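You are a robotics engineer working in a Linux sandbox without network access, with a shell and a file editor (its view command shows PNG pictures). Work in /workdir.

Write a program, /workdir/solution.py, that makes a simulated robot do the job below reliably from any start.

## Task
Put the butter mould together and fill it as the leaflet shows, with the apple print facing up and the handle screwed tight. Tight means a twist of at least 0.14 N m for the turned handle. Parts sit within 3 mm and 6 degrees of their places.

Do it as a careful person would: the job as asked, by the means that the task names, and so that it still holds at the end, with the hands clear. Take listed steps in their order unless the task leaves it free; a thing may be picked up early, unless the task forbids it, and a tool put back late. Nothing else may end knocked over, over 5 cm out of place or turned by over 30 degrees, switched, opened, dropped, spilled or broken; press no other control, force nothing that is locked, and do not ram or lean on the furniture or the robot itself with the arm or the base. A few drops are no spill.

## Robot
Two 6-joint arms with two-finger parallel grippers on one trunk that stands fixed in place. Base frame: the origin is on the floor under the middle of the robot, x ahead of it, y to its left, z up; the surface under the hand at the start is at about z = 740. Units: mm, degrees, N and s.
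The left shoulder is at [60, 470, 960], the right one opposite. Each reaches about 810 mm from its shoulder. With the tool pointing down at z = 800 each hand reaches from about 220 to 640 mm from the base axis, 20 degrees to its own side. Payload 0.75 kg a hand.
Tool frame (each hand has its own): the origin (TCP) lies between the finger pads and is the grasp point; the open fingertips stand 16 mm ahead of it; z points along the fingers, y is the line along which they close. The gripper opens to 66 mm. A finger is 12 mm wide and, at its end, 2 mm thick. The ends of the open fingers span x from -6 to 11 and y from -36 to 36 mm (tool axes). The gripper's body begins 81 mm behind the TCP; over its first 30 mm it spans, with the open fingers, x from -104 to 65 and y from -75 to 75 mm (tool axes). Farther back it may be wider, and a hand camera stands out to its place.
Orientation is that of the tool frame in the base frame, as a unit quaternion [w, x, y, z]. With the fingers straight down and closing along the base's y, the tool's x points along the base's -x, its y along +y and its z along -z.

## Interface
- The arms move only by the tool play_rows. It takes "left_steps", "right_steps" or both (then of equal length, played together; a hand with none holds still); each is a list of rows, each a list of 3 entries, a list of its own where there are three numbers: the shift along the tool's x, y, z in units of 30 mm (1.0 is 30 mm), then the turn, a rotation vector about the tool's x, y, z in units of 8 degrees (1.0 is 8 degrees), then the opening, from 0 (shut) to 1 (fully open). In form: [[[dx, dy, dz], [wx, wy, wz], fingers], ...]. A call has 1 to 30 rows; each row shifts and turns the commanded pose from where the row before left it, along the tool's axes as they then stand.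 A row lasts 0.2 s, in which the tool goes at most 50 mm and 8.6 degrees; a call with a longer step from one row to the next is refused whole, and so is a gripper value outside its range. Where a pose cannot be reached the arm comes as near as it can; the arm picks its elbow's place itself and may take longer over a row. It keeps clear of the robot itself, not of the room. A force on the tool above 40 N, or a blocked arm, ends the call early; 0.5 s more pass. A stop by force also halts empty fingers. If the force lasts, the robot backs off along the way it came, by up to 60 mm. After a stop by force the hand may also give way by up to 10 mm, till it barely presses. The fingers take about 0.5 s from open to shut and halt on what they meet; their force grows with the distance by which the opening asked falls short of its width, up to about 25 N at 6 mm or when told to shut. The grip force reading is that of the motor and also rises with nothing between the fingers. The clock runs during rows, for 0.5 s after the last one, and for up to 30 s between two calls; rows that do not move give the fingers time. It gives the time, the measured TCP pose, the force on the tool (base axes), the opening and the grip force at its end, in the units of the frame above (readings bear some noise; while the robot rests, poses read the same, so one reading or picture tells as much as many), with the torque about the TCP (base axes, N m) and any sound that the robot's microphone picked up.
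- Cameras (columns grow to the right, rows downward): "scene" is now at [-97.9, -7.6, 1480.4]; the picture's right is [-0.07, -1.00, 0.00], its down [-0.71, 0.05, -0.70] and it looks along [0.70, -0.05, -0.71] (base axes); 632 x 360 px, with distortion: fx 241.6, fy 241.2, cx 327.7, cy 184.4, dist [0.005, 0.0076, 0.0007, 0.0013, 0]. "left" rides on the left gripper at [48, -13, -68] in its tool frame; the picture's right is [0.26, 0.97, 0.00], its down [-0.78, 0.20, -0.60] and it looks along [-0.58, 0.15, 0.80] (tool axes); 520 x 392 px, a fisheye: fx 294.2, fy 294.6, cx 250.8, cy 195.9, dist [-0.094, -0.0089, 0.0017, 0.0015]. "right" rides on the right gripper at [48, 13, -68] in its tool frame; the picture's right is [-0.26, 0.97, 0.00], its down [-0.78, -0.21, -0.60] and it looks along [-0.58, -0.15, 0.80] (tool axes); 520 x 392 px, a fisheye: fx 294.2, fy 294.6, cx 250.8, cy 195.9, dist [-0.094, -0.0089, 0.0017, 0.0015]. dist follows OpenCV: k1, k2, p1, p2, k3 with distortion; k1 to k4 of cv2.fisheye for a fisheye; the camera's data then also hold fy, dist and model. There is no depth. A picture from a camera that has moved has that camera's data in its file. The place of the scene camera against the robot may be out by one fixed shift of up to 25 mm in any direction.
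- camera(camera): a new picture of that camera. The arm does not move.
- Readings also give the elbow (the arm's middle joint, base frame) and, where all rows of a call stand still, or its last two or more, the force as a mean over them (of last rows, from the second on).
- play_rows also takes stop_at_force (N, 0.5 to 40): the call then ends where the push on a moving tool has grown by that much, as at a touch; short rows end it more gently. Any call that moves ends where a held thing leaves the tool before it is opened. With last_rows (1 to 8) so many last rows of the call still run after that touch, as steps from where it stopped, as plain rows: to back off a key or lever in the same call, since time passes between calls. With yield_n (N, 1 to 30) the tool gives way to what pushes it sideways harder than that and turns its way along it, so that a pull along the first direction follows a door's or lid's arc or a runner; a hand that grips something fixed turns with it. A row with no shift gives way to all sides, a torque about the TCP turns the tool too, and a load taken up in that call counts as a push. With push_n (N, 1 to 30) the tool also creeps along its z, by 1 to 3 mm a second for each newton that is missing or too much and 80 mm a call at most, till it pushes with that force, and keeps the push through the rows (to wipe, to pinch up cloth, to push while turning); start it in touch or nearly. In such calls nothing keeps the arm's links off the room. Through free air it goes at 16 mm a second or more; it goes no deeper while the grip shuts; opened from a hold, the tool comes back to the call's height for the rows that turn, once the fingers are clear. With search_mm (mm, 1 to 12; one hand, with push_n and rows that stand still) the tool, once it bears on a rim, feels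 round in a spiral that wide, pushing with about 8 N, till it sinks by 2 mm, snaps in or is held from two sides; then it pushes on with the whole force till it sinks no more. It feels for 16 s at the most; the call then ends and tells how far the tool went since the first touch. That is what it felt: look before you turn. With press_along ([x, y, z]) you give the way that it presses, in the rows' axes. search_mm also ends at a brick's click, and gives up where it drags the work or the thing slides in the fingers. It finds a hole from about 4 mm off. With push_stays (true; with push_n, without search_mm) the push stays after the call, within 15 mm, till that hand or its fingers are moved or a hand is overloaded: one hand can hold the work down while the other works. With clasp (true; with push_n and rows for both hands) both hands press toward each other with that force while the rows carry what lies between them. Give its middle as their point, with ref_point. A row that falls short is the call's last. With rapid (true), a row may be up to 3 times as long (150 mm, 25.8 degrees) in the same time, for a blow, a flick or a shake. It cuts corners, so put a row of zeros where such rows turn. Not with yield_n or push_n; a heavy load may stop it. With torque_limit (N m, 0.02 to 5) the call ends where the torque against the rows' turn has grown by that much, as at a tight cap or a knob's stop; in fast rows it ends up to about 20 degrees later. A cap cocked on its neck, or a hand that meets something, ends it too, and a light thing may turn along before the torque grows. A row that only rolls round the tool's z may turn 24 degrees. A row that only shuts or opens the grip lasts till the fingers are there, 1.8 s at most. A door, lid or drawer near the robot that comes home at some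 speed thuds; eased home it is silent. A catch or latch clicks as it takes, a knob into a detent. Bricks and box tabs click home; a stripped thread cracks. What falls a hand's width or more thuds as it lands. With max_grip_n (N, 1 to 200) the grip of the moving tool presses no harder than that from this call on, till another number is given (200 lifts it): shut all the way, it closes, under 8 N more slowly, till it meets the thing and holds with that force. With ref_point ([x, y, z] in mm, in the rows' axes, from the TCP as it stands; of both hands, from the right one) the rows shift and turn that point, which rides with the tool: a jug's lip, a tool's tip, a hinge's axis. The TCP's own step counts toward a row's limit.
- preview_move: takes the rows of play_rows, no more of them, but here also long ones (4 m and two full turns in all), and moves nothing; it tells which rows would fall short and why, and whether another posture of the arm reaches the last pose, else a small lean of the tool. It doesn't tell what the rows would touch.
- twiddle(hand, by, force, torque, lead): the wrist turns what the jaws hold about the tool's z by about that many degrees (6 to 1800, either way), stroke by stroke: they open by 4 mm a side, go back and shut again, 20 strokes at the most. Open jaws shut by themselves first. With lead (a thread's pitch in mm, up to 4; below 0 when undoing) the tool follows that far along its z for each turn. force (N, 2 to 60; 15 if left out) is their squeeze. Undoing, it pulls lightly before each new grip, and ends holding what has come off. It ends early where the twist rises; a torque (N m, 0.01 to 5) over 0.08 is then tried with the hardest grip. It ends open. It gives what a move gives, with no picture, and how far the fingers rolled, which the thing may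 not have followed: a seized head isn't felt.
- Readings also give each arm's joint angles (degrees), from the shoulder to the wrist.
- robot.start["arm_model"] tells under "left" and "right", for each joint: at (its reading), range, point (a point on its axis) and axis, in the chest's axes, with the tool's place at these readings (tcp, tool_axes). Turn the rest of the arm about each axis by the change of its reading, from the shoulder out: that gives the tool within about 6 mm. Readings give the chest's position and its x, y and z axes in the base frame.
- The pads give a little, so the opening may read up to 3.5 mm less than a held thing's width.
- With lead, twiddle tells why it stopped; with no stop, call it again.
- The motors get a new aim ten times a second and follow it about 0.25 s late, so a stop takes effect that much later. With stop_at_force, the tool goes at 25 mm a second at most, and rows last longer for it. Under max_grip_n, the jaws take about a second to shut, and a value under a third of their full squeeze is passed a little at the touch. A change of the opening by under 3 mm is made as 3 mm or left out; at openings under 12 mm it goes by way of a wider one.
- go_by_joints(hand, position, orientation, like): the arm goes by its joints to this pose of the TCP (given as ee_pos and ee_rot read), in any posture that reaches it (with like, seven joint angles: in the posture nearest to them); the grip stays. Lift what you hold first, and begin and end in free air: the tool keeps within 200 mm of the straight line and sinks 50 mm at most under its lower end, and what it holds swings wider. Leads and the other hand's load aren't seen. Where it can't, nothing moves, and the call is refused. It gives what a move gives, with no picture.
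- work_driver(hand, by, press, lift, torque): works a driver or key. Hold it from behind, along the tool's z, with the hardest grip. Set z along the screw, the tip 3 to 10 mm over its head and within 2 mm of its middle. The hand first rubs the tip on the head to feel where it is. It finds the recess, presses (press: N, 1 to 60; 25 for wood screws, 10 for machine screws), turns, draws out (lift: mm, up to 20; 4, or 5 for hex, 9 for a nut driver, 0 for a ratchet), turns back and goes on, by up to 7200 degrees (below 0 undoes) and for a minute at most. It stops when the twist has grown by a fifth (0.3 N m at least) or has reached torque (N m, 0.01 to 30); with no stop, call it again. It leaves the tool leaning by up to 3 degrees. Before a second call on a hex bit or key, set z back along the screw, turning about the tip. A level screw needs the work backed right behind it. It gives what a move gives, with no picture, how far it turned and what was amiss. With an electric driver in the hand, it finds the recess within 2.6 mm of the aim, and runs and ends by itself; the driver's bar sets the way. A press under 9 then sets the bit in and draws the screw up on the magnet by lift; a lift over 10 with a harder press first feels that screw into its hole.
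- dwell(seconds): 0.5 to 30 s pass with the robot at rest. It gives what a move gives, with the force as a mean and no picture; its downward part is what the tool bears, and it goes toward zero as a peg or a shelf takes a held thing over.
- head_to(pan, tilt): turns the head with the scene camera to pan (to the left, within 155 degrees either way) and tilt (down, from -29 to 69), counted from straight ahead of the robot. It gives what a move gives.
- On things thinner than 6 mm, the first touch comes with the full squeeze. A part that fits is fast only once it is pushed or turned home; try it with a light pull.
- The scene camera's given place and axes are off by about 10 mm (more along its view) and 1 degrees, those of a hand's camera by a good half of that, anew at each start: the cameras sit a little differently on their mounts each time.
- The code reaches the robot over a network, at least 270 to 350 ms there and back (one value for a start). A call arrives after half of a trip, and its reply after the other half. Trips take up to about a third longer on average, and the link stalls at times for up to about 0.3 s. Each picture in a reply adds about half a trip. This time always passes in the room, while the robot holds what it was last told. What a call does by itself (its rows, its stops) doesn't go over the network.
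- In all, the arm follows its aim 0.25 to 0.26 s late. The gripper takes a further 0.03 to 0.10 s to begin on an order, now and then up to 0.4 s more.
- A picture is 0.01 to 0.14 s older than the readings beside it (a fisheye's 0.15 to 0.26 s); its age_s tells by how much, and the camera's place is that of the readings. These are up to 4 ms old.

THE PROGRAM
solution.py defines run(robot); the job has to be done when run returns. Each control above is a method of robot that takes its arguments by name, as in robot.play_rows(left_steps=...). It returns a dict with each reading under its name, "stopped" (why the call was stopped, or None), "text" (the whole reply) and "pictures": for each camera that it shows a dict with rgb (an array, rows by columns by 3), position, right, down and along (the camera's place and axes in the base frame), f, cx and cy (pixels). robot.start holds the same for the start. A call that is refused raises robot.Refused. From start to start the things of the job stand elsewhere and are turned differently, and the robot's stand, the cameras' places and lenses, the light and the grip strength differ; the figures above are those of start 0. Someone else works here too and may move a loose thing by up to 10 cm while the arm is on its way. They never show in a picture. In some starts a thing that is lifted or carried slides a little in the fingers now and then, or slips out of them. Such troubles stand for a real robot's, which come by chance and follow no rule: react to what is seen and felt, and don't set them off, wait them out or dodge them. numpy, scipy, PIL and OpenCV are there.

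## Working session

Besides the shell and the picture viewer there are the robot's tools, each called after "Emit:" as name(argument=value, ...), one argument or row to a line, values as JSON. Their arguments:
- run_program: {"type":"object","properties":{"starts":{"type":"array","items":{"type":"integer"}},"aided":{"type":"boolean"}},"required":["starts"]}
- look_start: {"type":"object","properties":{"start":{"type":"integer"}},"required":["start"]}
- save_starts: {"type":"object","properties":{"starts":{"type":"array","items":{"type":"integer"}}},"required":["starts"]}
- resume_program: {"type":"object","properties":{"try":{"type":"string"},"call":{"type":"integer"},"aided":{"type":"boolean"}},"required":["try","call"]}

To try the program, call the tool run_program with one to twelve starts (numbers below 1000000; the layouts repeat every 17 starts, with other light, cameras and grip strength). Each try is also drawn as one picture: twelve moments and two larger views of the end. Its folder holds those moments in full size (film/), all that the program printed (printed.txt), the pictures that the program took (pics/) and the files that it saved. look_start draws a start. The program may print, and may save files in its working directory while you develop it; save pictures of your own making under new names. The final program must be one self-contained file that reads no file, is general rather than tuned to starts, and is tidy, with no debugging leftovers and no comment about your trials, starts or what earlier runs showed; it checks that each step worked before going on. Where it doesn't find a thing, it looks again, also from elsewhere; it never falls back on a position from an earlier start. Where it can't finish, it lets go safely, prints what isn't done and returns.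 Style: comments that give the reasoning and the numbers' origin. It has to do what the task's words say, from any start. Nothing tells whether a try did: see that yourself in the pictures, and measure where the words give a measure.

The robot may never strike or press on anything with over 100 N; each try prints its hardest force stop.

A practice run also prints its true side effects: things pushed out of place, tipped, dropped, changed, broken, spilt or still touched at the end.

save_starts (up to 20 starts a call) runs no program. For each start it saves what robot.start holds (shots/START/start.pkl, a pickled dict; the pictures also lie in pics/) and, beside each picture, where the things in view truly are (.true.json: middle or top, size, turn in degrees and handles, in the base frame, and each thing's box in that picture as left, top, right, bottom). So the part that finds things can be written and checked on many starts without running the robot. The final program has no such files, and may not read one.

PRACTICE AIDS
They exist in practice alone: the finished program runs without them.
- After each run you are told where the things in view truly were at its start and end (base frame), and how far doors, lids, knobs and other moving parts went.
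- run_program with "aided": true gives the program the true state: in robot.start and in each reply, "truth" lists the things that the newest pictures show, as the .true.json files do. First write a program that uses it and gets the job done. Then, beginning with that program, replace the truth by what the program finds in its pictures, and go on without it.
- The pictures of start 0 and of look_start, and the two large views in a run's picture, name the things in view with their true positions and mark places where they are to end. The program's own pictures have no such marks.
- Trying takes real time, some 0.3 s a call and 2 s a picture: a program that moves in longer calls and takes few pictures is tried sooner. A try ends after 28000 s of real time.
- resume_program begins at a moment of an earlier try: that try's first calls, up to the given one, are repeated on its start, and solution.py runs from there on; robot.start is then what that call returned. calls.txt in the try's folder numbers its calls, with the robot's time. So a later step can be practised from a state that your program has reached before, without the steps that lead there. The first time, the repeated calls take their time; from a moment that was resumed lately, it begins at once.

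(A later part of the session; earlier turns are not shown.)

```bash
cd /workdir && cat src/a_geometry.py src/b_shapes.py src/c_vision.py
```

```text
import collections
import contextlib
import functools
import itertools
import re

import cv2
import numpy as np
from scipy.spatial.transform import Rotation

TABLE = 740.0  # height of the work top; all lengths are in mm, all angles in degrees


class Trouble(Exception):
    """A step could not be done as planned."""


# ------------------------------------------------------------------ geometry

def pose(R=None, p=None):
    T = np.eye(4)
    if R is not None:
        T[:3, :3] = R
    if p is not None:
        T[:3, 3] = p
    return T


def inv(T):
    return np.linalg.inv(T)


def turn(x=0.0, y=0.0, z=0.0):
    """The pose turned by the rotation vector (x, y, z)."""
    return pose(cv2.Rodrigues(np.radians([x, y, z], dtype=float))[0])


def shift(x=0.0, y=0.0, z=0.0):
    return pose(None, (x, y, z))


def step(v):
    """The pose given by three shifts and a rotation vector."""
    return shift(*v[:3]) @ turn(*v[3:])


def unstep(T):
    return np.r_[T[:3, 3], Rotation.from_matrix(T[:3, :3]).as_rotvec(degrees=True)]


def apply(T, P):
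    return np.asarray(P, float) @ T[:3, :3].T + T[:3, 3]


def adjoint(T):
    """Takes a small step in the axes of T to the same step in the axes that T is given in."""
    R, A = T[:3, :3], np.zeros((6, 6))
    A[:3, :3] = A[3:, 3:] = R
    A[:3, 3:] = np.radians(np.cross(T[:3, 3], R.T).T)
    return A


def unit(v):
    return v / (np.linalg.norm(v, axis=-1, keepdims=True) + 1e-12)


def heading(v):
    return float(np.degrees(np.arctan2(v[1], v[0])))


def wrap(angle):
    return (angle + 180.0) % 360.0 - 180.0


def flat(x, y, yaw, height=0.0):
    """The pose of a thing that stands level, so high above the table."""
    return shift(x, y, TABLE + height) @ turn(z=yaw)


def ramp(value, low, high):
    return np.clip((value - low) / (high - low), 0.0, 1.0)


DOWN = turn(y=180)  # the tool pointing down, its camera on the side of -x

# ---------------------------------------------------------------- kinematics
# Link lengths and joint ranges are those of robot.start["arm_model"]. The left arm mirrors
# the right one in the signs of its readings only, so both use the same formulae here.

SHOULDER = {"left": np.array([60.0, 470.0, 960.0]), "right": np.array([60.0, -470.0, 960.0])}
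UPPER_ARM, FOREARM, WRIST_TO_TCP, ELBOW_KINK = 305.85, 300.0, 199.73, 11.227
# Inside the ranges, and clear of the straight elbow and the straight wrist.
JOINT_LOW = np.array([-150.0, -90.0, 20.0, -120.0, 12.0, -172.0])
JOINT_HIGH = np.array([150.0, 69.5, 160.0, 120.0, 124.0, 172.0])
JOINT_MARGIN = np.array([30.0, 15.0, 35.0, 30.0, 25.0, 25.0])  # nearer to a limit than this, work gets awkward


def chain(side, q):
    """The tool's pose, and a point and the direction of each joint's axis."""
    waist = shift(*SHOULDER[side]) @ turn(z=q[0])
    elbow = waist @ turn(y=q[1] + ELBOW_KINK) @ shift(z=UPPER_ARM)
    wrist = elbow @ turn(y=q[2] - ELBOW_KINK) @ shift(z=FOREARM) @ turn(z=q[3])
    tool = wrist @ turn(y=q[4]) @ turn(z=q[5]) @ shift(z=WRIST_TO_TCP)
    points = np.array([T[:3, 3] for T in (waist, waist, elbow, wrist, wrist, wrist)])
    axes = np.array([waist[:3, 2], waist[:3, 1], waist[:3, 1], wrist[:3, 2], wrist[:3, 1], tool[:3, 2]])
    return tool, points, axes


def solve_joints(side, T):
    """Joint angles (elbow up) for one tool pose or a stack of them; too far gives a straight elbow."""
    R = T[..., :3, :3]
    w = T[..., :3, 3] - WRIST_TO_TCP * R[..., 2] - SHOULDER[side]
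    waist = np.arctan2(w[..., 1], w[..., 0])
    bend = np.arccos(np.clip(((w * w).sum(-1) - UPPER_ARM ** 2 - FOREARM ** 2) / (2 * UPPER_ARM * FOREARM), -1, 1))
    lean = (np.arctan2(np.hypot(w[..., 0], w[..., 1]), w[..., 2])
            - np.arctan2(FOREARM * np.sin(bend), UPPER_ARM + FOREARM * np.cos(bend)))
    x, y, z = np.moveaxis(R, (-2, -1), (0, 1))  # the tool's axes are turned back into the forearm's
    x, y = np.cos(waist) * x + np.sin(waist) * y, np.cos(waist) * y - np.sin(waist) * x
    x, z = np.cos(lean + bend) * x - np.sin(lean + bend) * z, np.cos(lean + bend) * z + np.sin(lean + bend) * x
    q = np.stack([waist, lean, bend, np.arctan2(y[2], x[2]), np.arccos(np.clip(z[2], -1, 1)), np.arctan2(z[1], -z[0])], -1)
    return np.degrees(q) + [0, -ELBOW_KINK, ELBOW_KINK, 0, 0, 0]


def joint_room(q):
    """How far the tightest joint is from its limit, in margins; below zero the pose is out of reach."""
    return (np.minimum(q - JOINT_LOW, JOINT_HIGH - q) / JOINT_MARGIN).min(-1)


# -------------------------------------------------------------------- shapes

class Shape:
    """A solid made of boxes (x0, x1, y0, y1, z0, z1) and turned pieces (x, y, [(z, radius), ...]).

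    It keeps points along its edges, each with its piece of the edge (a vector) and the normals of the two
    faces that meet there. Rings (x, y, z, radius) are circles that show on a top face.
    chamfer(x, y, z) gives the size of the chamfer on the outer edge at that place. inner is how much
    an edge within the outline counts against the outline itself: little where the edges are rounded.
    """

    def __init__(self, colour, boxes=(), turned=(), rings=(), chamfer=lambda x, y, z: 0.0, inner=0.5):
        self.colour, self.inner = colour, inner
        self.boxes = np.array([[b[0::2], b[1::2]] for b in boxes], float).reshape(-1, 2, 3)
        self.turned = [(np.array([x, y], float), np.array(profile, float)) for x, y, profile in turned]
        blocks = [[[*(c - p[:, 1].max()), p[0, 0]], [*(c + p[:, 1].max()), p[-1, 0]]] for c, p in self.turned]
        self.blocks = np.concatenate([self.boxes, np.reshape(blocks, (-1, 2, 3))])
        self.low, self.high = self.blocks[:, 0].min(0), self.blocks[:, 1].max(0)
        self.middle, self.radius = (self.low + self.high) / 2, np.linalg.norm(self.high - self.low) / 2
        edges = [e for box in self.boxes for e in self._box_edges(box, chamfer)]
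        for centre, profile in self.turned:
            line = np.vstack([[profile[0, 0], 0], profile, [profile[-1, 0], 0]])
            normals = unit(np.diff(line, axis=0)[:, ::-1] * [-1, 1])
            edges += [self._ring(*centre, z, r, a, b) for (z, r), a, b in zip(profile, normals, normals[1:])]
        edges += [self._ring(*ring, (1, 0), (1, 0)) for ring in rings]
        self.edge = np.concatenate([np.full(len(e[0]), i) for i, e in enumerate(edges)])
        self.points, self.along, self.face_a, self.face_b, self.convex = map(np.concatenate, zip(*edges))
        self.skin = self._skin()

    def _box_edges(self, box, chamfer):
        signs = np.array([(1, 1), (1, -1), (-1, 1), (-1, -1)])
        for axis, i, j in itertools.product(range(3), (0, 1), (0, 1)):
            d, u, v = np.roll(np.eye(3), -axis, axis=0)
            length = (box[1] - box[0]) @ d - 2
            n = max(int(length / 3.7) + 1, min(int(length / 1.1), 8))  # short edges fix a board's place along its length
            P = np.outer(box[0] @ d + 1 + length * (np.arange(n) + 0.5) / n, d) + box[i] * u + box[j] * v
            # Of the four quarters round a real edge, one (convex) or three (concave) are solid.
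            solid = np.stack([self._in_boxes(P + 0.2 * (s * u + t * v)) for s, t in signs], 1)
            P, solid = P[solid.sum(1) % 2 == 1], solid[solid.sum(1) % 2 == 1]
            convex = solid.sum(1) == 1
            out = np.where(convex[:, None], -signs[solid.argmax(1)], signs[solid.argmin(1)])
            a, b, d, size = out[:, :1] * u, out[:, 1:] * v, np.tile(d * length / n, (len(P), 1)), (chamfer(*P.T) * convex)[:, None]
            cut, slant = size[:, 0] > 0, unit(a + b)
            yield P - size * b, d, a, np.where(cut[:, None], slant, b), convex
            yield [column[cut] for column in (P - size * a, d, slant, b, convex)]

    @staticmethod
    def _ring(x, y, z, radius, normal_a, normal_b):
        n = 24 if radius > 8 else 12
        angle = np.arange(n) * 2 * np.pi / n
        out, up = np.c_[np.cos(angle), np.sin(angle), np.zeros(n)], np.array([0.0, 0.0, 1.0])
        a, b = (rise * up + outward * out for rise, outward in (normal_a, normal_b))
        return [x, y, z] + radius * out, np.cross(up, out) * radius * 2 * np.pi / n, a, b, np.ones(n, bool)

    def _in_boxes(self, P):
        return ((P[:, None] > self.boxes[:, 0]) & (P[:, None] < self.boxes[:, 1])).all(2).any(1)

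    def _skin(self):
        """Points spread through the solid, a little under its surface, for colour and clearance tests."""
        grids = [np.stack(np.meshgrid(*(np.linspace(a + 2, b - 2, int((b - a) / 12) + 2) for a, b in box.T)), -1)
                 for box in self.boxes]
        for centre, profile in self.turned:
            for z in np.linspace(profile[0, 0] + 2, profile[-1, 0] - 2, 5):
                grids.append(self._ring(*centre, z, np.interp(z, *profile.T) - 2, (0, 1), (0, 1))[0])
        return np.vstack([g.reshape(-1, 3) for g in grids])

    def outline(self, eye):
        """Edge points that face the eye: place, piece of edge, outward direction (on the silhouette), edge number."""
        view = eye - self.points
        sees_a, sees_b = (self.face_a * view).sum(1) > 0, (self.face_b * view).sum(1) > 0
        out = unit(np.cross(self.along, view))
        out *= (np.sign((out * (self.face_a + self.face_b)).sum(1)) * (sees_a != sees_b))[:, None]
        keep = np.where(self.convex, sees_a | sees_b, sees_a & sees_b) & ((sees_a != sees_b) | (self.inner > 0))
        parts = [(self.points[keep], self.along[keep], out[keep], self.edge[keep])]
        for centre, profile in self.turned:
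            for (z0, r0), (z1, r1) in zip(profile, profile[1:]):
                slope, t = (r1 - r0) / (z1 - z0), np.array([[0.2], [0.5], [0.8]])
                grazing = (r0 + slope * (eye[2] - z0)) / np.linalg.norm(eye[:2] - centre)
                for sign in (1, -1) if abs(grazing) < 1 else ():
                    angle = np.radians(heading(eye[:2] - centre)) + sign * np.arccos(grazing)
                    u = np.array([np.cos(angle), np.sin(angle)])
                    parts.append((np.c_[centre + (r0 + (r1 - r0) * t) * u, z0 + (z1 - z0) * t],
                                  np.tile(np.r_[slope * u, 1] * (z1 - z0) / 3, (3, 1)), np.tile(unit(np.r_[u, -slope]), (3, 1)),
                                  np.full(3, self.edge[-1] + len(parts))))
        return [np.concatenate(column) for column in zip(*parts)]

    def hides(self, eye, P):
        """Which of the points lie behind the solid, seen from the eye."""
        far = np.linalg.norm(P - eye, axis=1)
        ray = (P - eye) / far[:, None] + 1e-9
        thin = 0.2  # lets the solid's own silhouette through
        a, b = ((corner - eye) / ray[:, None] for corner in (self.blocks[:, 0] + thin, self.blocks[:, 1] - thin))
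        enter, leave = np.minimum(a, b).max(2), np.minimum(np.maximum(a, b).min(2), far[:, None] - 2.5)
        hit = (enter < leave) & (leave > 0)
        for k, (centre, profile) in enumerate(self.turned, len(self.boxes)):
            i = np.nonzero(hit[:, k])[0]
            Q = eye + ray[i] * np.linspace(enter[i, k], leave[i, k], 16)[..., None]
            inside = np.linalg.norm(Q[..., :2] - centre, axis=-1) < np.interp(Q[..., 2], *profile.T) - 0.3
            hit[i, k] = inside.any(0)
        return hit.any(1)

    def distance(self, P):
        """Distance of each point from the solid, below zero inside it."""
        d = np.maximum(self.blocks[:, 0] - P[..., None, :], P[..., None, :] - self.blocks[:, 1])
        return (np.linalg.norm(np.maximum(d, 0), axis=-1) + np.minimum(d.max(-1), 0)).min(-1)


def both(*boxes, axis):
    """The boxes and their mirror images along x (axis 0) or y (axis 1)."""
    i = 2 * axis
    return [c for b in boxes for c in (b, (*b[:i], -b[i + 1], -b[i], *b[i + 2:]))]


def rack(length, width, slot, gap):
    """A plate with two slots, each between two rails."""
    rails = [(-length, length, y - 3, y + 3, 8, 18.7) for y in (slot - gap - 3, slot + gap + 3)]
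    return Shape("grey", [(-length, length, -width, width, 0, 8)] + both(*rails, axis=1))


# Sizes measured in close pictures. Each origin is the middle of the part's foot; the bottom
# edges are eased, so they show 1 mm above it. A side's grooves face its +y.
SHAPES = {
    "base": Shape("wood", [(-108, 108, -61.7, 61.7, 1, 13.7), (-89.3, 89.3, -29.1, 29.1, 13.7, 23.3)]
                  + both((-89.3, 89.3, 42.5, 61.7, 13.7, 23.3), axis=1) + both((89.3, 108, -61.7, 61.7, 13.7, 23.3), axis=0),
                  [(x, 0, [(23.3, 3.8), (31.7, 3.8), (33, 2.5)]) for x in (-39.1, 39.1)],
                  chamfer=lambda x, y, z: 0.8 * (abs(x) < 100) * (abs(y) < 50) * (z > 23)),
    "print": Shape("wood", [(-50.1, 50.1, -28.6, 28.6, 1, 12.3)], rings=[(x, 0, 12.3, 5.0) for x in (-39, 39)]),
    "side": Shape("wood", [(-51.25, 51.25, -6, 6, 1, 76)]
                  + both((51.25, 62.5, -6, 2.05, 1, 76), (62.5, 68.7, -6, 6, 1, 76), (68.7, 80, -6, 6, 1, 69.1),
                         (80, 88.2, -6, 6, 1, 76), axis=0),
                  chamfer=lambda x, y, z: 1.1 * (z > 75.5) * np.where(abs(x) < 51.3, y > 2.1, (abs(y) < 5.6) * (abs(abs(x) - 74) < 8))),
    "end": Shape("wood", [(-5, 5, -33, 33, 1, 65.5)], chamfer=lambda x, y, z: 0.7 * (z > 65)),
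    "clamp": Shape("wood", [(-5, 5, -52.2, 52.2, 18.2, 36.4)] + both((-5, 5, 42.6, 52.2, 1, 18.2), axis=1),
                   chamfer=lambda x, y, z: 1.5 * (z > 36)),
    "butter": Shape("butter", [(-48.9, 48.9, -26.75, 26.75, 0, 44)], chamfer=lambda x, y, z: 1.6, inner=0),
    "held butter": Shape("butter", [(-49, 49, -26.2, 26.2, 0, 44)], chamfer=lambda x, y, z: 1.6, inner=0),  # it gives
    "press": Shape("wood", [(-50.3, 50.3, -28.3, 28.3, 1, 15.5)], [(0, 0, [(15.5, 3.8), (29.2, 3.8), (30, 3)])]),
    "handle": Shape("wood", turned=[(0, 0, [(0, 12.8), (4, 12.8), (10, 9.9), (14.7, 9.9), (22.4, 16.7), (36.9, 16.7), (42, 10.1)])],
                    inner=0.1),
    "slate": Shape("grey", [(-65, 65, -42, 42, 0, 7)]),
    "long rack": rack(70, 44, 28.2, 7.3),
    "short rack": rack(30, 41, 26.3, 6.3),
}


class Fingers:
    """The two fingers at one opening, as the hand's own camera sees them (measured in its pictures)."""

    colour, inner = "dark", 0.0
    middle, radius = np.zeros(3), 40.0
    # Corners of one finger: x, distance outward from the pad's face, z.
    TIP = [(-1.3, -0.1, 16.0), (8.3, 0.0, 16.2), (8.3, 1.9, 16.4), (-1.3, 1.9, 16.0)]
    WAIST = [(-17.5, 4.2, -30.0), (15.0, 4.2, -30.0), (17.8, 21.5, -30.0), (-17.5, 21.5, -30.0)]
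    ROOT = [(-32.0, 8.0, -72.0), (24.0, 8.0, -72.0), (26.0, 40.0, -72.0), (-32.0, 40.0, -72.0)]

    def __init__(self, width):
        self.width = width
        self.corners = [(np.array([self.TIP, self.WAIST, self.ROOT]) + [0, width / 2, 0]) * [1, s, 1] for s in (1, -1)]
        self.skin = np.vstack([np.linspace(tip.mean(0), waist.mean(0), 12)[1:] for tip, waist, _ in self.corners])

    def outline(self, eye):
        parts = []
        for tip, waist, _ in self.corners:
            for a, b, n in ((tip[0], waist[0], 16), (tip[0], tip[1], 3), (tip[2], (tip[2] + 2 * waist[2]) / 3, 16)):
                P = np.linspace(a, b, n + 3)[2:-1]
                out = unit(np.cross(b - a, eye - P))
                out *= np.sign((out * (P - (tip.mean(0) + waist.mean(0)) / 2)).sum(1))[:, None]
                parts.append((P, np.tile((b - a) / n, (n, 1)), out, np.full(n, len(parts))))
        return [np.concatenate(column) for column in zip(*parts)]

    def hulls(self):
        """Points along the edges of each finger's two convex pieces."""
        return [np.linspace(c[i], c[i + 1], 6).reshape(-1, 3) for c in self.corners for i in (0, 1)]


# ------------------------------------------------------------------ pictures

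def white_balance(rgb):
    """Gains that take a camera's colour cast out: they give the table, the bluest thing in view, its usual colour."""
    pixels = cv2.GaussianBlur(np.asarray(rgb, np.float32), (0, 0), 1.5).reshape(-1, 3) + 1
    pixels = pixels[(pixels.sum(1) > 0.4 * np.percentile(pixels.sum(1), 75)) & (pixels.max(1) < 250)]
    redness = pixels[:, 0] / pixels[:, 2]
    table = pixels[redness < 1.1 * np.percentile(redness, 5)]
    return np.float32([0.87, 1.0, 1.07] / np.median(table / table[:, 1:2], 0))


class Picture:
    """One camera picture with its lens model and the colour maps that the search works on."""

    def __init__(self, data, gains, arm=None):
        self.arm, self.joints = arm, arm and arm.q.copy()
        self.focal, self.centre = np.array([data["f"], data["fy"]]), np.array([data["cx"], data["cy"]])
        self.lens, self.fisheye = data["dist"], data["model"] == "fisheye"
        self.rgb = cv2.GaussianBlur(np.asarray(data["rgb"], np.float32) * gains, (0, 0), 0.6)
        self.size = np.array(self.rgb.shape[1::-1])
        self.blocked = self.rgb.max(2) < 6  # the black corners of a fisheye; the robot is added later
        r, g, b = cv2.split(self.rgb)
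        # Warmth is counted from the blue table's own, which varies with the light: then slate
        # shows 0.12, the racks 0.19, wood and butter over 0.28. Green tells butter from wood.
        warmth, green = (r - b) / (r + b + 20), (g - b) / np.maximum(r - b, 10)
        blue = warmth[warmth < -0.04]
        warmth = warmth - (np.median(blue) if blue.size > 0.03 * r.size else -0.11)
        table, warm, yellow = 1 - ramp(warmth, 0.03, 0.08), ramp(warmth, 0.17, 0.3), ramp(green, 0.57, 0.68)
        bright = self.rgb.max(2) / np.percentile(self.rgb.max(2), 75)
        self.maps = {"wood": warm * (1 - yellow), "butter": warm * yellow, "table": table,
                     "grey": (1 - table) * (1 - ramp(warmth, 0.22, 0.34)),
                     "dark": (1 - warm) * (1 - ramp(bright, 0.4, 0.65)), "shade": np.log(self.rgb.mean(2) + 12) * 3}

    def project(self, P):
        """Pixels of points given in the camera's axes (OpenCV's two lens models)."""
        k, xy = self.lens, P[..., :2]
        if self.fisheye:
            r = np.hypot(P[..., 0], P[..., 1]) + 1e-9
            angle = np.minimum(np.arctan2(r, P[..., 2]), 1.4)
            xy = xy * (angle * np.polyval([*k[3::-1], 1], angle ** 2) / r)[..., None]
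        else:
            xy = xy / np.maximum(P[..., 2:], 1.0)
            r = np.minimum((xy * xy).sum(-1, keepdims=True), 9.0)
            xy = xy * (1 + r * (k[0] + r * k[1]) + 2 * (xy @ [k[3], k[2]])[..., None]) + r * [k[3], k[2]]
        return xy * self.focal + self.centre

    def sample(self, image, uv, outside=0.0):
        """The image's values at pixels of shape (..., n, 2)."""
        grid = uv.reshape(-1, uv.shape[-2], 2).astype(np.float32)
        values = cv2.remap(image, grid, None, cv2.INTER_LINEAR, borderValue=(outside,) * 4)
        return values.reshape(uv.shape[:-1] + image.shape[2:])

    def clear(self, uv):
        """Which pixels lie well inside the picture and are not covered by the robot."""
        i = np.clip(uv, 0, self.size - 1).astype(int)
        return ((uv > 5) & (uv < self.size - 6)).all(-1) & ~self.blocked[i[..., 1], i[..., 0]]

    @functools.lru_cache(maxsize=40)
    def slope(self, name, blur):
        """Gradient of a colour map, scaled so that a full step gives 1 at any blur."""
        gy, gx = np.gradient(cv2.GaussianBlur(self.maps[name].astype(np.float32), (0, 0), blur))
        return np.dstack([gx, gy]) * np.float32(2.5 * np.hypot(blur, 0.8))

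    def find_edges(self, uv, normal, spread):
        """How far along each normal the likeliest edge lies, in pixels, and how sure it is (0 to 1)."""
        k = np.arange(-int(2.5 * spread) - 2.5, int(2.5 * spread) + 2.6, 0.5)
        lines = uv[:, None] + k[:, None] * normal[:, None]
        along = (normal[:, ::-1] * [1, -1])[:, None]
        colours = sum(self.sample(self.rgb, lines + j * along) for j in (-1.5, -0.5, 0.5, 1.5)) / 4
        change = np.linalg.norm(colours[:, 3:] - colours[:, :-3], axis=2)
        contrast = change / (np.linalg.norm(colours[:, 3:] + colours[:, :-3], axis=2) / 2 + 30)
        before, here, after, contrast, k = change[:, :-2], change[:, 1:-1], change[:, 2:], contrast[:, 1:-1], k[2:-3] + 0.25
        sure = (here >= before) & (here > after) & (contrast > 0.025)  # 2.5 % is above the grain
        sure = sure * contrast ** 2 / (contrast ** 2 + 0.06 ** 2)
        best = np.arange(len(uv)), (sure * np.exp(-0.5 * (k / spread) ** 2)).argmax(1)
        between = 0.25 * (before - after)[best] / np.minimum((before - 2 * here + after)[best], -1e-6)
        return k[best[1]] + np.clip(between, -0.25, 0.25), sure[best]


class Sighting:
    """The edges of a shape that a picture should show when the shape has pose T in the camera's axes."""

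    def __init__(self, picture, shape, T, others=()):
        self.picture, self.shape = picture, shape
        columns = shape.outline(inv(T)[:3, 3])
        P = apply(T, np.vstack([columns[0], shape.skin]))
        seen = picture.clear(picture.project(P)) & (P[:, 2] > 0.35 * np.linalg.norm(P, axis=1))
        n = len(columns[0])
        for other, U in others:
            i = np.nonzero(seen[:n] if other is shape and U is T else seen)[0]
            seen[i] = ~other.hides(inv(U)[:3, 3], apply(inv(U), P[i]))
        self.points, self.along, self.out, self.edge = (c[seen[:n]] for c in columns)
        span = np.linalg.norm(picture.project(apply(T, self.points + self.along)) - picture.project(apply(T, self.points)), axis=1)
        self.weight = np.where(self.out.any(1), 1.0, shape.inner) * np.minimum(span / 4, 1)  # points under 4 pixels apart tell the same
        self.skin, self.in_view = shape.skin[seen[n:]], seen[n:].mean()

    def linearise(self, T):
        """Pixels and normals of the edge points, and how the pixels move with a small step of T."""
        P, R, project = apply(T, self.points), T[:3, :3], self.picture.project
        uv = project(P)
        move = np.stack([(project(P + 0.01 * R[:, i]) - uv) / 0.01 for i in range(3)], -1)
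        normal = unit(np.einsum("nij,nj->ni", move, self.along))[:, ::-1] * [1, -1]
        normal *= np.where(np.einsum("ni,nij,nj->n", normal, move, self.out) < 0, -1, 1)[:, None]
        return uv, normal, np.concatenate([move, np.radians(np.cross(self.points[:, None], move))], -1)

    def search(self, T, cov, random, by_colour):
        """The step from T, drawn from its covariance, that lays the edges best on the picture's.

        Against the table the part's colour leads it best; wood on wood shows in shade only.
        """
        picture, colour = self.picture, self.shape.colour
        values, vectors = np.linalg.eigh(cov)
        root, x = vectors * np.sqrt(np.maximum(values, 0)), np.zeros(6)
        pick = np.argsort(random.random(len(self.points)) / self.weight)[:160]
        rim = self.out[pick].any(1)
        _, normal, J = (c[pick] for c in self.linearise(T))
        spread = np.sqrt(((J @ root) ** 2).sum((1, 2)).mean())
        draws = random.normal(size=(int(np.clip(150 * spread, 300, 2500)) * (1 if by_colour else 2), 6)) * 1.2
        for blur in [b for b in ((8, 4, 2) if by_colour else (2,)) if b < 0.6 * spread] + [2, 1, 1, 1]:
            steps = draws @ root.T
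            R = Rotation.from_rotvec(steps[:, 3:], degrees=True).as_matrix()
            uv = picture.project(apply(T, self.points[pick] @ R.transpose(0, 2, 1) + steps[:, None, :3]))
            # Across the silhouette the part's colour has to end; inner edges only change in shade.
            score = np.clip(-(picture.sample(picture.slope(colour, blur), uv) * normal).sum(-1), -0.3, 0.8) * rim * by_colour
            if blur <= 2:
                score = score + 0.6 * np.tanh(np.abs((picture.sample(picture.slope("shade", blur), uv) * normal).sum(-1)) * 2)
            elite = draws[np.argsort(0.004 * (draws ** 2).sum(1) - np.average(score, 1, np.sqrt(self.weight[pick])))[:20]]
            x = root @ elite[0]
            scatter = (random.normal(size=(280, 20)) @ (elite - elite.mean(0))) / 7
            draws = np.vstack([elite, elite[random.integers(10, size=280)] + scatter
                               + random.normal(size=(280, 6)) * 0.3 * blur / max(spread, 1)])
        return x

    def refine(self, T, cov, x):
        """Gauss-Newton from step x. Gives the step, the picture's information on it and the share of edges found."""
        for spread in (2.0, 1.4, 1.0, 1.0):
            uv, normal, J = self.linearise(T @ step(x))
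            J = np.einsum("ni,nij->nj", normal, J)
            offset, sure = self.picture.find_edges(uv, normal, spread)
            if self.shape.colour == "butter":
                # Its rounded edges shade off within the outline; the outline is where the yellow ends.
                sure *= 1 - self.picture.sample(self.picture.maps["butter"], uv + (offset + 3)[None, :, None] * normal)[0]
            offset, previous = offset + J @ x, x
            for _ in range(3):
                miss = offset - J @ x
                weight = sure / (1 + (miss / (0.6 * spread)) ** 2) ** 2 * self.weight
                # An edge's points share its error (about 0.3 pixel), so a long edge counts little more than a short one.
                weight /= 0.3 ** 2 * (2 + 0.5 * np.bincount(self.edge, weight)[self.edge])
                information, pull = J.T @ (J * weight[:, None]), J.T @ (weight * offset)
                x = cov @ np.linalg.solve(np.eye(6) + information @ cov, pull)
        found = np.minimum(2 * sure, 1) * (np.abs(offset - J @ x) < 1.1)
        share = np.average(found, weights=self.weight)
        return x, information, pull, share * ramp(self.colour_share(T @ step(x)), 0.2, 0.7)

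    def colour_share(self, T):
        """The share of the part's surface that shows its colour."""
        uv = self.picture.project(apply(T, self.skin))
        return self.picture.sample(self.picture.maps[self.shape.colour], uv[None]).mean() if len(uv) else 1.0
```

```bash
cd /workdir && cat src/d_world.py src/e_find.py
```

```text
# ----------------------------------------------------------------- estimator
# The arms read several degrees off, and the fits leave about a millimetre of play. So one Kalman
# filter carries everything that is uncertain: each arm's joint offsets, each camera's mount and
# each part's pose, as a tree of frames. Every picture corrects all of them together.

class Frame:
    """A pose relative to a parent frame (None: the room), with six uncertain numbers."""

    def __init__(self, world, parent, local, sigma):
        self.world, self.parent, self.local = world, parent, local
        self.slot = slice(len(world.cov), len(world.cov) + 6)
        world.frames.append(self)
        world.cov = np.pad(world.cov, (0, 6))
        world.cov[self.slot, self.slot] = np.diag(np.square(sigma))

    def pose(self):
        return self.local if self.parent is None else self.parent.pose() @ self.local

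    def own_motion(self):
        return adjoint(self.pose())

    def motion(self):
        """How this frame moves in the room with each of the filter's numbers."""
        G = np.zeros((6, len(self.world.cov))) if self.parent is None else self.parent.motion()
        G[:, self.slot] = self.own_motion()
        return G

    def relative(self, other):
        """How this frame moves against another (None: the room), in its own axes."""
        return adjoint(inv(self.pose())) @ (self.motion() - (0 if other is None else other.motion()))

    def correct(self, x):
        self.local = self.local @ step(x)

    def loosen(self, sigma, keep=1.0, axes=None):
        """Adds uncertainty along the given axes (a pose in the room); keep is the share of the old error that stays."""
        A = np.eye(6) if axes is None else adjoint(inv(self.pose()) @ axes)
        F, cov = A @ np.diag(np.ones(6) * keep) @ np.linalg.inv(A), self.world.cov
        cov[self.slot] = F @ cov[self.slot]
        cov[:, self.slot] = cov[:, self.slot] @ F.T
        cov[self.slot, self.slot] += A @ np.diag(np.square(sigma)) @ A.T

    def set_pose(self, T):
        self.local = T if self.parent is None else inv(self.parent.pose()) @ T

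    def attach(self, parent):
        """From now on this frame moves with another one."""
        T, F = self.pose(), np.eye(len(self.world.cov))
        F[self.slot] = self.relative(parent)
        self.world.cov = F @ self.world.cov @ F.T
        self.parent = parent
        self.set_pose(T)

    def rides_on(self, other):
        return self is other or (self.parent is not None and self.parent.rides_on(other))

    def group(self):
        """The bodies that move with this frame, itself first if it is one."""
        return sorted((b for b in self.world.bodies if b.rides_on(self)), key=lambda b: b is not self)


class Joints(Frame):
    """The end of an arm; its uncertain numbers are the offsets of the six joint readings."""

    def __init__(self, world, parent, side, q):
        super().__init__(world, parent, chain(side, q)[0], [1.0, 0.8, 0.8, 2.5, 2.5, 2.5])
        self.side, self.q, self.offset = side, q, np.zeros(6)

    def own_motion(self):
        _, points, axes = chain(self.side, self.q + self.offset)
        return adjoint(self.parent.pose()) @ np.vstack([np.radians(np.cross(points, axes)).T, axes.T])

    def correct(self, x):
        self.offset = self.offset + x
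        self.local = chain(self.side, self.q + self.offset)[0]


class Body(Frame):
    def __init__(self, world, kind, parent, local, sigma):
        super().__init__(world, parent, local, sigma)
        self.kind, self.home, self.lean = kind, self.pose(), 0
        world.bodies.append(self)

    @property
    def shape(self):
        held = self.parent is not None and not isinstance(self.parent, Body)
        return SHAPES["held butter" if held and self.kind == "butter" else self.kind]

    def tilt(self, lean):
        """How a board's pose changes as it tips about one edge of its foot."""
        return shift(z=0.09 * abs(lean)) @ (turn(x=lean) if self.kind == "side" else turn(y=lean))

    def set_lean(self, lean):
        self.local, self.lean = self.local @ inv(self.tilt(self.lean)) @ self.tilt(lean), lean

    def upright(self):
        """The pose without the lean, which is where shutting fingers bring a board."""
        return self.pose() @ inv(self.tilt(self.lean))

    def middle(self):
        return apply(self.pose(), self.shape.middle)

    def root(self):
        """The rack or the base that this body stands in; else the body itself."""
        return self.parent if isinstance(self.parent, Body) else self


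class Linkage:
    """The frames of one arm: its foot, its joints, the tool and the camera on it."""

    # The cameras' nominal mounts, from the poses that come with their pictures.
    MOUNT = {"left": (47.362, -12.531, -67.542, -31.157, -23.953, 72.406),
             "right": (47.593, 12.637, -68.495, -25.668, -33.379, 100.801)}
    DRIFT = np.array([0.7, 0.7, 0.7, 0.17, 0.17, 0.17])  # what fixed joint offsets leave unexplained

    def __init__(self, world, side, q):
        self.world, self.side, self.width = world, side, 66.0
        self.foot = Frame(world, None, np.eye(4), [9.0, 3.0, 2.5, 0.25, 0.35, 0.1])
        self.joints = Joints(world, self.foot, side, q)
        self.tool = Frame(world, self.joints, np.eye(4), self.DRIFT)
        self.camera = Frame(world, self.tool, step(self.MOUNT[side]), [5, 5, 5, 0.4, 0.4, 0.4])
        world.arms.append(self)

    @property
    def q(self):
        return self.joints.q

    @property
    def other(self):
        return self.world.arms[self is self.world.arms[0]]

    def moved_to(self, q):
        """Takes new joint readings. The unexplained part of the error is forgotten over some 25 degrees of travel."""
        keep = np.exp(-np.linalg.norm((q - self.q) * [1, 1, 1, 0.5, 0.5, 0.5]) / 25 - 0.01)
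        self.joints.q = q
        self.joints.correct(np.zeros(6))
        self.tool.local = step(keep * unstep(self.tool.local))
        self.tool.loosen(self.DRIFT * np.sqrt(1 - keep ** 2), keep)

    def joints_for(self, T):
        """The readings at which the tool truly has pose T (or each pose of a stack)."""
        return solve_joints(self.side, inv(self.foot.local) @ T @ inv(self.tool.local)) - self.joints.offset

    def pose_at(self, q):
        """The tool's true pose at the readings q."""
        return self.foot.local @ chain(self.side, q + self.joints.offset)[0] @ self.tool.local

    def hulls(self):
        """The arm as convex clouds of points in the room."""
        T, points = self.tool.pose(), chain(self.side, self.q)[1]
        palm = np.array([(x, y, z) for x in (-60, 0, 70) for y in (-75, 0, 75) for z in (-81, -130)])
        ball = 55 * np.vstack([np.eye(3), -np.eye(3)])
        links = [(points[0], points[2]), (points[2], points[3]), (points[3], apply(T, (0, 0, -120)))]
        return ([apply(T, h) for h in Fingers(self.width).hulls()],
                [apply(T, palm)] + [(np.linspace(a, b, 5)[:, None] + ball).reshape(-1, 3) for a, b in links])


class World:
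    def __init__(self):
        self.cov, self.frames, self.bodies, self.arms = np.zeros((0, 0)), [], [], []
        self.random = np.random.default_rng(0)
        self.scene_camera, self.handled = None, collections.Counter()  # how often each kind of part was picked up
        # Maps: the table's top, where nothing unknown stands on it, and how high unknown things may be.
        self.top, self.free, self.relief = np.ones(GRID.shape[:2], bool), np.zeros(GRID.shape[:2], bool), np.zeros(GRID.shape[:2])

    def save(self):
        return self.cov.copy(), list(self.bodies), [(f, dict(f.__dict__)) for f in self.frames]

    def restore(self, saved):
        self.cov, self.bodies, self.frames = saved[0].copy(), list(saved[1]), [f for f, _ in saved[2]]
        for frame, state in saved[2]:
            frame.__dict__.update(state)

    def camera_of(self, picture):
        """The picture's camera, with its arm set back to where it was at the time."""
        if picture.arm is None:
            return self.scene_camera
        if not np.array_equal(picture.arm.q, picture.joints):
            picture.arm.moved_to(picture.joints)
        return picture.arm.camera

    @contextlib.contextmanager
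    def reviewing(self):
        """Old pictures set the arms back; this brings them up to date afterwards."""
        now = [arm.q for arm in self.arms]
        yield
        for arm, q in zip(self.arms, now):
            arm.moved_to(q)

    def mask_robot(self, picture):
        to_camera, mask = inv(self.camera_of(picture).pose()), picture.blocked.astype(np.uint8)
        for arm in self.arms:
            fingers, rest = arm.hulls()
            for hull in fingers if arm is picture.arm else fingers + rest:
                P = apply(to_camera, hull)
                P = P[P[:, 2] > -0.2 * np.linalg.norm(P, axis=1)] if arm is picture.arm else P[P[:, 2] > 20]
                if len(P) > 2:
                    cv2.fillConvexPoly(mask, cv2.convexHull(picture.project(P).round().astype(np.int32)), 1)
        picture.blocked = cv2.dilate(mask, cv2.getStructuringElement(cv2.MORPH_ELLIPSE, (9, 9))) > 0

    def absorb(self, H, information, pull):
        """The Kalman update for a measurement of the six numbers H x, given in information form."""
        gain = self.cov @ H.T @ np.linalg.inv(np.eye(6) + information @ H @ self.cov @ H.T)
        x = gain @ pull
        cov = self.cov - gain @ information @ H @ self.cov
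        self.cov = (cov + cov.T) / 2
        for frame in self.frames:
            frame.correct(x[frame.slot])

    def sighting(self, picture, shape, T, ignore=()):
        """What the picture should show of a shape at T (camera's axes), among the known bodies."""
        to_camera, others = inv(self.camera_of(picture).pose()), [(shape, T)]
        here = apply(T, shape.middle)
        for body in self.bodies:
            U = to_camera @ body.pose()
            there = apply(U, body.shape.middle)
            apart = np.arccos(np.clip(unit(here) @ unit(there), -1, 1))
            if body not in ignore and apart < 1.6 * (shape.radius / np.linalg.norm(here) + body.shape.radius / np.linalg.norm(there)):
                others.append((body.shape, U))
        return Sighting(picture, shape, T, others)

    def match(self, picture, frame, sight, least=0.55, present=False):
        """Fits a frame's shape to the picture and, if it fits, corrects the filter.

        sight(T) gives the Sighting for a pose; present says that the thing is known to be in view.
        Returns the share of edges found; None if too little is in view.
        """
        camera = self.camera_of(picture)
        T, H = inv(camera.pose()) @ frame.pose(), frame.relative(camera)
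        cov, seen = H @ self.cov @ H.T, sight(T)
        if len(seen.points) < 20:
            return None
        _, normal, J = seen.linearise(T)
        spread = np.sqrt(np.einsum("nij,jk,nik->n", J, cov, J).mean())  # in pixels
        # A search over 5 pixels and 3 mm wide can mistake one edge for another unless most of the shape is in view.
        wide = spread > 5 and np.trace(cov[:3, :3]) + np.trace(cov[3:, 3:]) * np.radians(seen.shape.radius / 2) ** 2 > 3 ** 2
        doubtful = wide and not present
        fits = [seen.refine(T, cov, np.zeros(6))] if spread < 12 or present else []
        if spread > 1.2 and (not doubtful or seen.in_view >= 0.5):
            for by_colour in (True, False) if present else (True,):
                x = seen.search(T, cov, self.random, by_colour)
                there = sight(T @ step(x))
                if len(there.points) >= 20:
                    fits.append(there.refine(T, cov, x))
        if not fits:
            return None
        x, information, pull, share = max(fits, key=lambda fit: fit[3])
        if doubtful:
            if seen.in_view < 0.5 and share < 0.8:
                return None
            least = max(least, 0.7)
        if share >= least:
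            self.absorb(H, information, pull)
            if np.abs(x).max() > 1.5:
                # A large correction is not linear in the filter's numbers: make the rest of it as well.
                H = frame.relative(camera)
                rest = unstep(inv(inv(camera.pose()) @ frame.pose()) @ T @ step(x))
                x = self.cov @ H.T @ np.linalg.solve(H @ self.cov @ H.T + 1e-6 * np.eye(6), rest)
                for f in self.frames:
                    f.correct(x[f.slot])
        return share if share >= least else 0.0 if seen.in_view > 0.25 else None

    def in_view(self, picture, body):
        seen = self.sighting(picture, body.shape, inv(self.camera_of(picture).pose()) @ body.pose(), [body])
        return len(seen.points) >= 30 and seen.in_view > 0.15 and np.linalg.norm(self.camera_of(picture).pose()[:3, 3] - body.middle()) < 330

    def see(self, picture, body, least=0.55, present=False):
        return self.match(picture, body, lambda T: self.sighting(picture, body.shape, T, [body]), least, present)

    def follow(self, picture, body, suppose, guesses, enough):
        """Matches a body that may have moved, trying suppose(guess) for each guess until the fit is good enough.
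        guesses tells by how much better each one has to fit. Returns the share of edges found."""
        before, best = self.save(), (0.0, 0.0, None)
        for guess in sorted(guesses, key=guesses.get):
            suppose(guess)
            share = self.see(picture, body, 0.55 + 1.2 * guesses[guess], present=True) or 0.0
            if share - guesses[guess] > best[0]:
                best = share - guesses[guess], share, self.save()
            self.restore(before)
            if best[1] >= enough:
                break
        self.restore(best[2] or before)
        return best[1]

    def observe(self, picture, skip=()):
        """Matches all bodies near enough to be measured, the largest in the picture first."""
        eye = self.camera_of(picture).pose()[:3, 3]
        size = {b: b.shape.radius / np.linalg.norm(b.middle() - eye) for b in self.bodies}
        near = [b for b in self.bodies if np.linalg.norm(b.middle() - eye) < 520 and b not in skip]
        return {b: self.see(picture, b) for b in sorted(near, key=size.get, reverse=True)}


# ------------------------------------------------------------ finding things

CELL = 4.0
GRID = np.stack(np.meshgrid(np.arange(160, 860, CELL), np.arange(-640, 640, CELL), indexing="ij"), -1)
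ON_TABLE = np.array([1.0, 1.0, 0.02, 0.02, 0.02, 1.0])  # scales an uncertainty for a thing that stands level

LYING = shift(z=16.7) @ turn(y=-90) @ shift(z=-21)  # the handle on its side
COUNTS = {"base": 1, "side": 2, "end": 2, "butter": 1, "print": 1, "press": 1, "clamp": 2, "handle": 1}
RACK_SLOTS = {"side": ("long rack", [turn(z=a) @ shift(y=-28.2, z=8) for a in (0, 180)]),
              "end": ("short rack", [turn(z=a) @ shift(x=-26.3, z=8) for a in (90, 270)])}
# How far a part may be off its place in what holds it.
PLAY = {"long rack": [3, 0.6, 0.1, 0.5, 0.05, 0.4], "short rack": [0.5, 2, 0.1, 0.05, 0.5, 0.7], "base": [0.4] * 6}
# The leans at which a board comes to rest: against either rail of a rack's slot, or outward in the base's.
LEANS = {"long rack": (0, 13, -13), "short rack": (0, 13, -13), "base": (0, 9)}


def guises(kind, count):
    """The ways in which up to so many parts of a kind may be met. Each is a group: a list of (kind, pose in the group)."""
    groups = [[(kind, LYING)]] if kind == "handle" else []
    if kind in RACK_SLOTS:
        name, slots = RACK_SLOTS[kind]
        groups += [[(name, np.eye(4))] + [(kind, T) for T in slots[:n]] for n in range(count, 0, -1)]
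    return groups + [[(kind, np.eye(4))]]


def cells(P):
    """The grid cells under points, as an index."""
    i = np.clip(np.round((P[..., :2] - GRID[0, 0]) / CELL).astype(int), 0, np.array(GRID.shape[:2]) - 1)
    return i[..., 0], i[..., 1]


def votes(world, pictures, colour, height):
    """For each grid cell at a height: how many pictures show the colour there, and how many show table."""
    points, yes, no = np.dstack([GRID, np.full(GRID.shape[:2], TABLE + height)]), 0.0, 0.0
    for picture in pictures:
        P = apply(inv(world.camera_of(picture).pose()), points)
        uv = picture.project(P)
        clear = picture.clear(uv) & (P[..., 2] > 0.4 * np.linalg.norm(P, axis=-1))
        yes = yes + clear * picture.sample(picture.maps[colour], uv)
        no = no + clear * picture.sample(picture.maps["table"], uv)
    return yes, no


def proposals(world, pictures, members, allowed, count):
    """Level poses at which a block of the group's size is filled with its colour and has table all round."""
    solids = [(SHAPES[kind], T) for kind, T in (members[1:] if "rack" in members[0][0] else members[:1])]
    corners = np.vstack([apply(T, (s.boxes if len(s.boxes) else s.blocks).reshape(-1, 3)) for s, T in solids])
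    centre = (corners.min(0) + corners.max(0)) / 2 * [1, 1, 0]
    size = corners.max(0) - centre
    # The block looks the same from several sides; the group may not.
    lopsided = np.abs(sum(T[:2, 3] for _, T in members)).max() > 10
    spins = range(0, 360, 45) if members[0][1] is LYING else (0, 180) if lopsided else (0, 90) if abs(size[0] - size[1]) < 5 else (0,)
    # Seen from the robot, a low cut shows where the block begins and a high one where it ends.
    low, high = {"clamp": (0.6, 0.9), "handle": (0.35, 0.7)}.get(members[0][0], (0.25, 0.92))
    cuts = [votes(world, pictures, solids[-1][0].colour, share * size[2]) for share in (low, high)]
    yes, no = np.minimum(cuts[0][0], cuts[1][0]), np.maximum(cuts[0][1], cuts[1][1])
    filled, empty = world.top * yes / (yes + 3 * no + 0.2), no / (no + 0.2)
    reach = int(np.hypot(*size[:2]) / CELL) + 5
    window = np.dstack(np.meshgrid(*[np.arange(-reach, reach + 1) * CELL] * 2, indexing="ij"))
    yaws, score = np.arange(0, 180, 6.0), []
    for yaw in yaws:
        d = (np.abs(window @ turn(z=yaw)[:2, :2]) - size[:2]).max(-1)
        inside, ring = 1.0 * (d < 0), 1.0 * ((d > 3) & (d < 14))
        score.append(sum(cv2.filter2D(image, -1, kernel / kernel.sum(), borderType=cv2.BORDER_CONSTANT)
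                         for image, kernel in ((filled, inside), (empty, ring))) - 1)
    score, found = np.where(allowed, score, -1), []
    for _ in range(count):
        i, a, b = np.unravel_index(score.argmax(), score.shape)
        if score[i, a, b] > 0.05:
            found.append([flat(*GRID[a, b], yaws[i] + spin) @ shift(*-centre) for spin in spins])
        alike = np.abs(wrap(2 * (yaws - yaws[i]))) < (50 if reach > 12 else 360)
        score[alike, max(a - 5, 0):a + 6, max(b - 5, 0):b + 6] = -1
    return found


def map_table(world, pictures):
    """Notes where the table is bare or bears known things. Beyond that, as at the leaflet that
    leans at the back, anything is taken to rise at 60 degrees."""
    bare = cv2.morphologyEx((votes(world, pictures, "table", 0)[1] > 0.7).astype(np.uint8), cv2.MORPH_OPEN, np.ones((3, 3)))
    if world.top.all():
        _, labels, stats, _ = cv2.connectedComponentsWithStats(cv2.morphologyEx(bare, cv2.MORPH_OPEN, np.ones((9, 9))))
        largest = (labels == 1 + stats[1:, cv2.CC_STAT_AREA].argmax()).astype(np.uint8)
        world.top = cv2.fillConvexPoly(np.zeros_like(bare), cv2.convexHull(cv2.findNonZero(largest)), 1) > 0
    level = np.dstack([GRID, np.full(GRID.shape[:2], TABLE + 10)])
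    known = np.any([b.shape.distance(apply(inv(b.pose()), level)) < 25 for b in world.bodies], 0)
    world.free |= world.top & ((bare > 0) | known)
    unknown = (~world.free & ~known & (GRID[..., 0] > 450)).astype(np.uint8)
    world.relief = np.minimum(1.7 * CELL * cv2.distanceTransform(unknown, cv2.DIST_L2, 3), 200)


def hole_darkness(world, pictures, body):
    """How much darker than the rest a board is where the print board has its holes (log ratio)."""
    spots, ratios = np.array([(x, y, body.shape.boxes[0, 1, 2]) for y in (0, 18, -18) for x in (-38.8, 38.8)]), []
    for picture in pictures:
        P = apply(inv(world.camera_of(picture).pose()) @ body.pose(), spots)
        if picture.fisheye and picture.clear(picture.project(P)).all() and np.linalg.norm(P[0]) < 480:
            shade = picture.sample(picture.maps["shade"], picture.project(P)[None])[0] / 3
            ratios.append(np.median(shade[2:]) - shade[:2].mean())
    return np.median(ratios) if ratios else 0.2


def suppose_group(world, members, T):
    """Puts the members into the world, standing on the table at about T."""
    kind, local = members[0]
    first = Body(world, kind, None, T @ local, np.zeros(6))
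    # The butter may lie on its slate, or half on it.
    first.loosen({"butter": [4, 4, 4, 4, 4, 5], "handle": ON_TABLE * [4, 4, 1, 1, 1, 15]}.get(kind, ON_TABLE * [4, 4, 1, 1, 1, 5]), axes=T)
    return [first] + [Body(world, kind, first, local, PLAY[first.kind]) for kind, local in members[1:]]


def credit(world, pictures, bodies):
    """Fits supposed bodies to the pictures. Returns how well they fit (0 to 1)."""
    far = {p: np.linalg.norm(world.camera_of(p).pose()[:3, 3] - bodies[0].middle()) for p in pictures}
    fits, rack_fits, kind = [], [0.0], bodies[0].kind
    for picture in sorted(pictures, key=far.get):
        shares = [world.see(picture, body, 0.6) for body in bodies[::-1]]
        fits += [(share, 1 / far[picture]) for share, body in zip(shares, bodies[::-1])
                 if share is not None and "rack" not in body.kind]
        rack_fits += [shares[-1] or 0.0]
        if len(fits) >= 6 or (len(fits) >= 3 and not any(share for share, _ in fits)):
            break
    P = np.vstack([apply(b.pose(), b.shape.skin) for b in bodies])
    others = [b for b in world.bodies if b not in bodies and b is not bodies[0].parent]
    if not fits or any(b.shape.distance(apply(inv(b.pose()), P)).min() < -1.5 for b in others):
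        return 0.0
    shares, weights = np.array(fits).T
    score = (shares * weights).sum() / (weights.sum() + 0.25 * weights.mean())  # one picture alone proves less
    if kind in ("print", "press") and (hole_darkness(world, pictures, bodies[0]) > 0.2) != (kind == "print"):
        score *= 0.5
    return score * (0.5 if "rack" in kind and max(rack_fits) < 0.6 else 1)


def find(world, pictures, members, near=None, radius=150.0):
    """Adds the best-fitting instance of a group to the world and returns its bodies, or None."""
    allowed = world.top & (near is None or np.linalg.norm(GRID - near[:2], axis=-1) < radius)
    kind = members[0][0]
    for body in world.bodies:
        if {kind, body.kind} != {"butter", "slate"}:
            level = np.dstack([GRID, np.full(GRID.shape[:2], min(body.middle()[2], TABLE + 30))])
            allowed &= body.shape.distance(apply(inv(body.pose()), level)) > 10
    before, best = world.save(), (0.55, None, None)
    for poses in proposals(world, pictures, members, allowed, 6):
        for T in poses:
            bodies = suppose_group(world, members, T)
            score = credit(world, pictures, bodies)
            if score > best[0]:
                best = score, bodies, world.save()
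            world.restore(before)
        if best[0] > 0.8:
            break
    if best[1]:
        world.restore(best[2])
    note("find", [k for k, _ in members], best[1] and best[0], best[1] and best[1][0].middle())
    return best[1]


def find_in(world, pictures, kind, holder, local, lean=0):
    """Adds a part to the world if the pictures show it at a given place in a rack or in the mould."""
    before = world.save()
    body = Body(world, kind, holder, local, np.add(PLAY[holder.kind], [1, 1, 0.5, 1, 1, 1]))
    body.set_lean(lean)
    score = credit(world, pictures, [body])
    note("find in", kind, holder.kind, score)
    if score < 0.65:
        world.restore(before)
    return score >= 0.65
```

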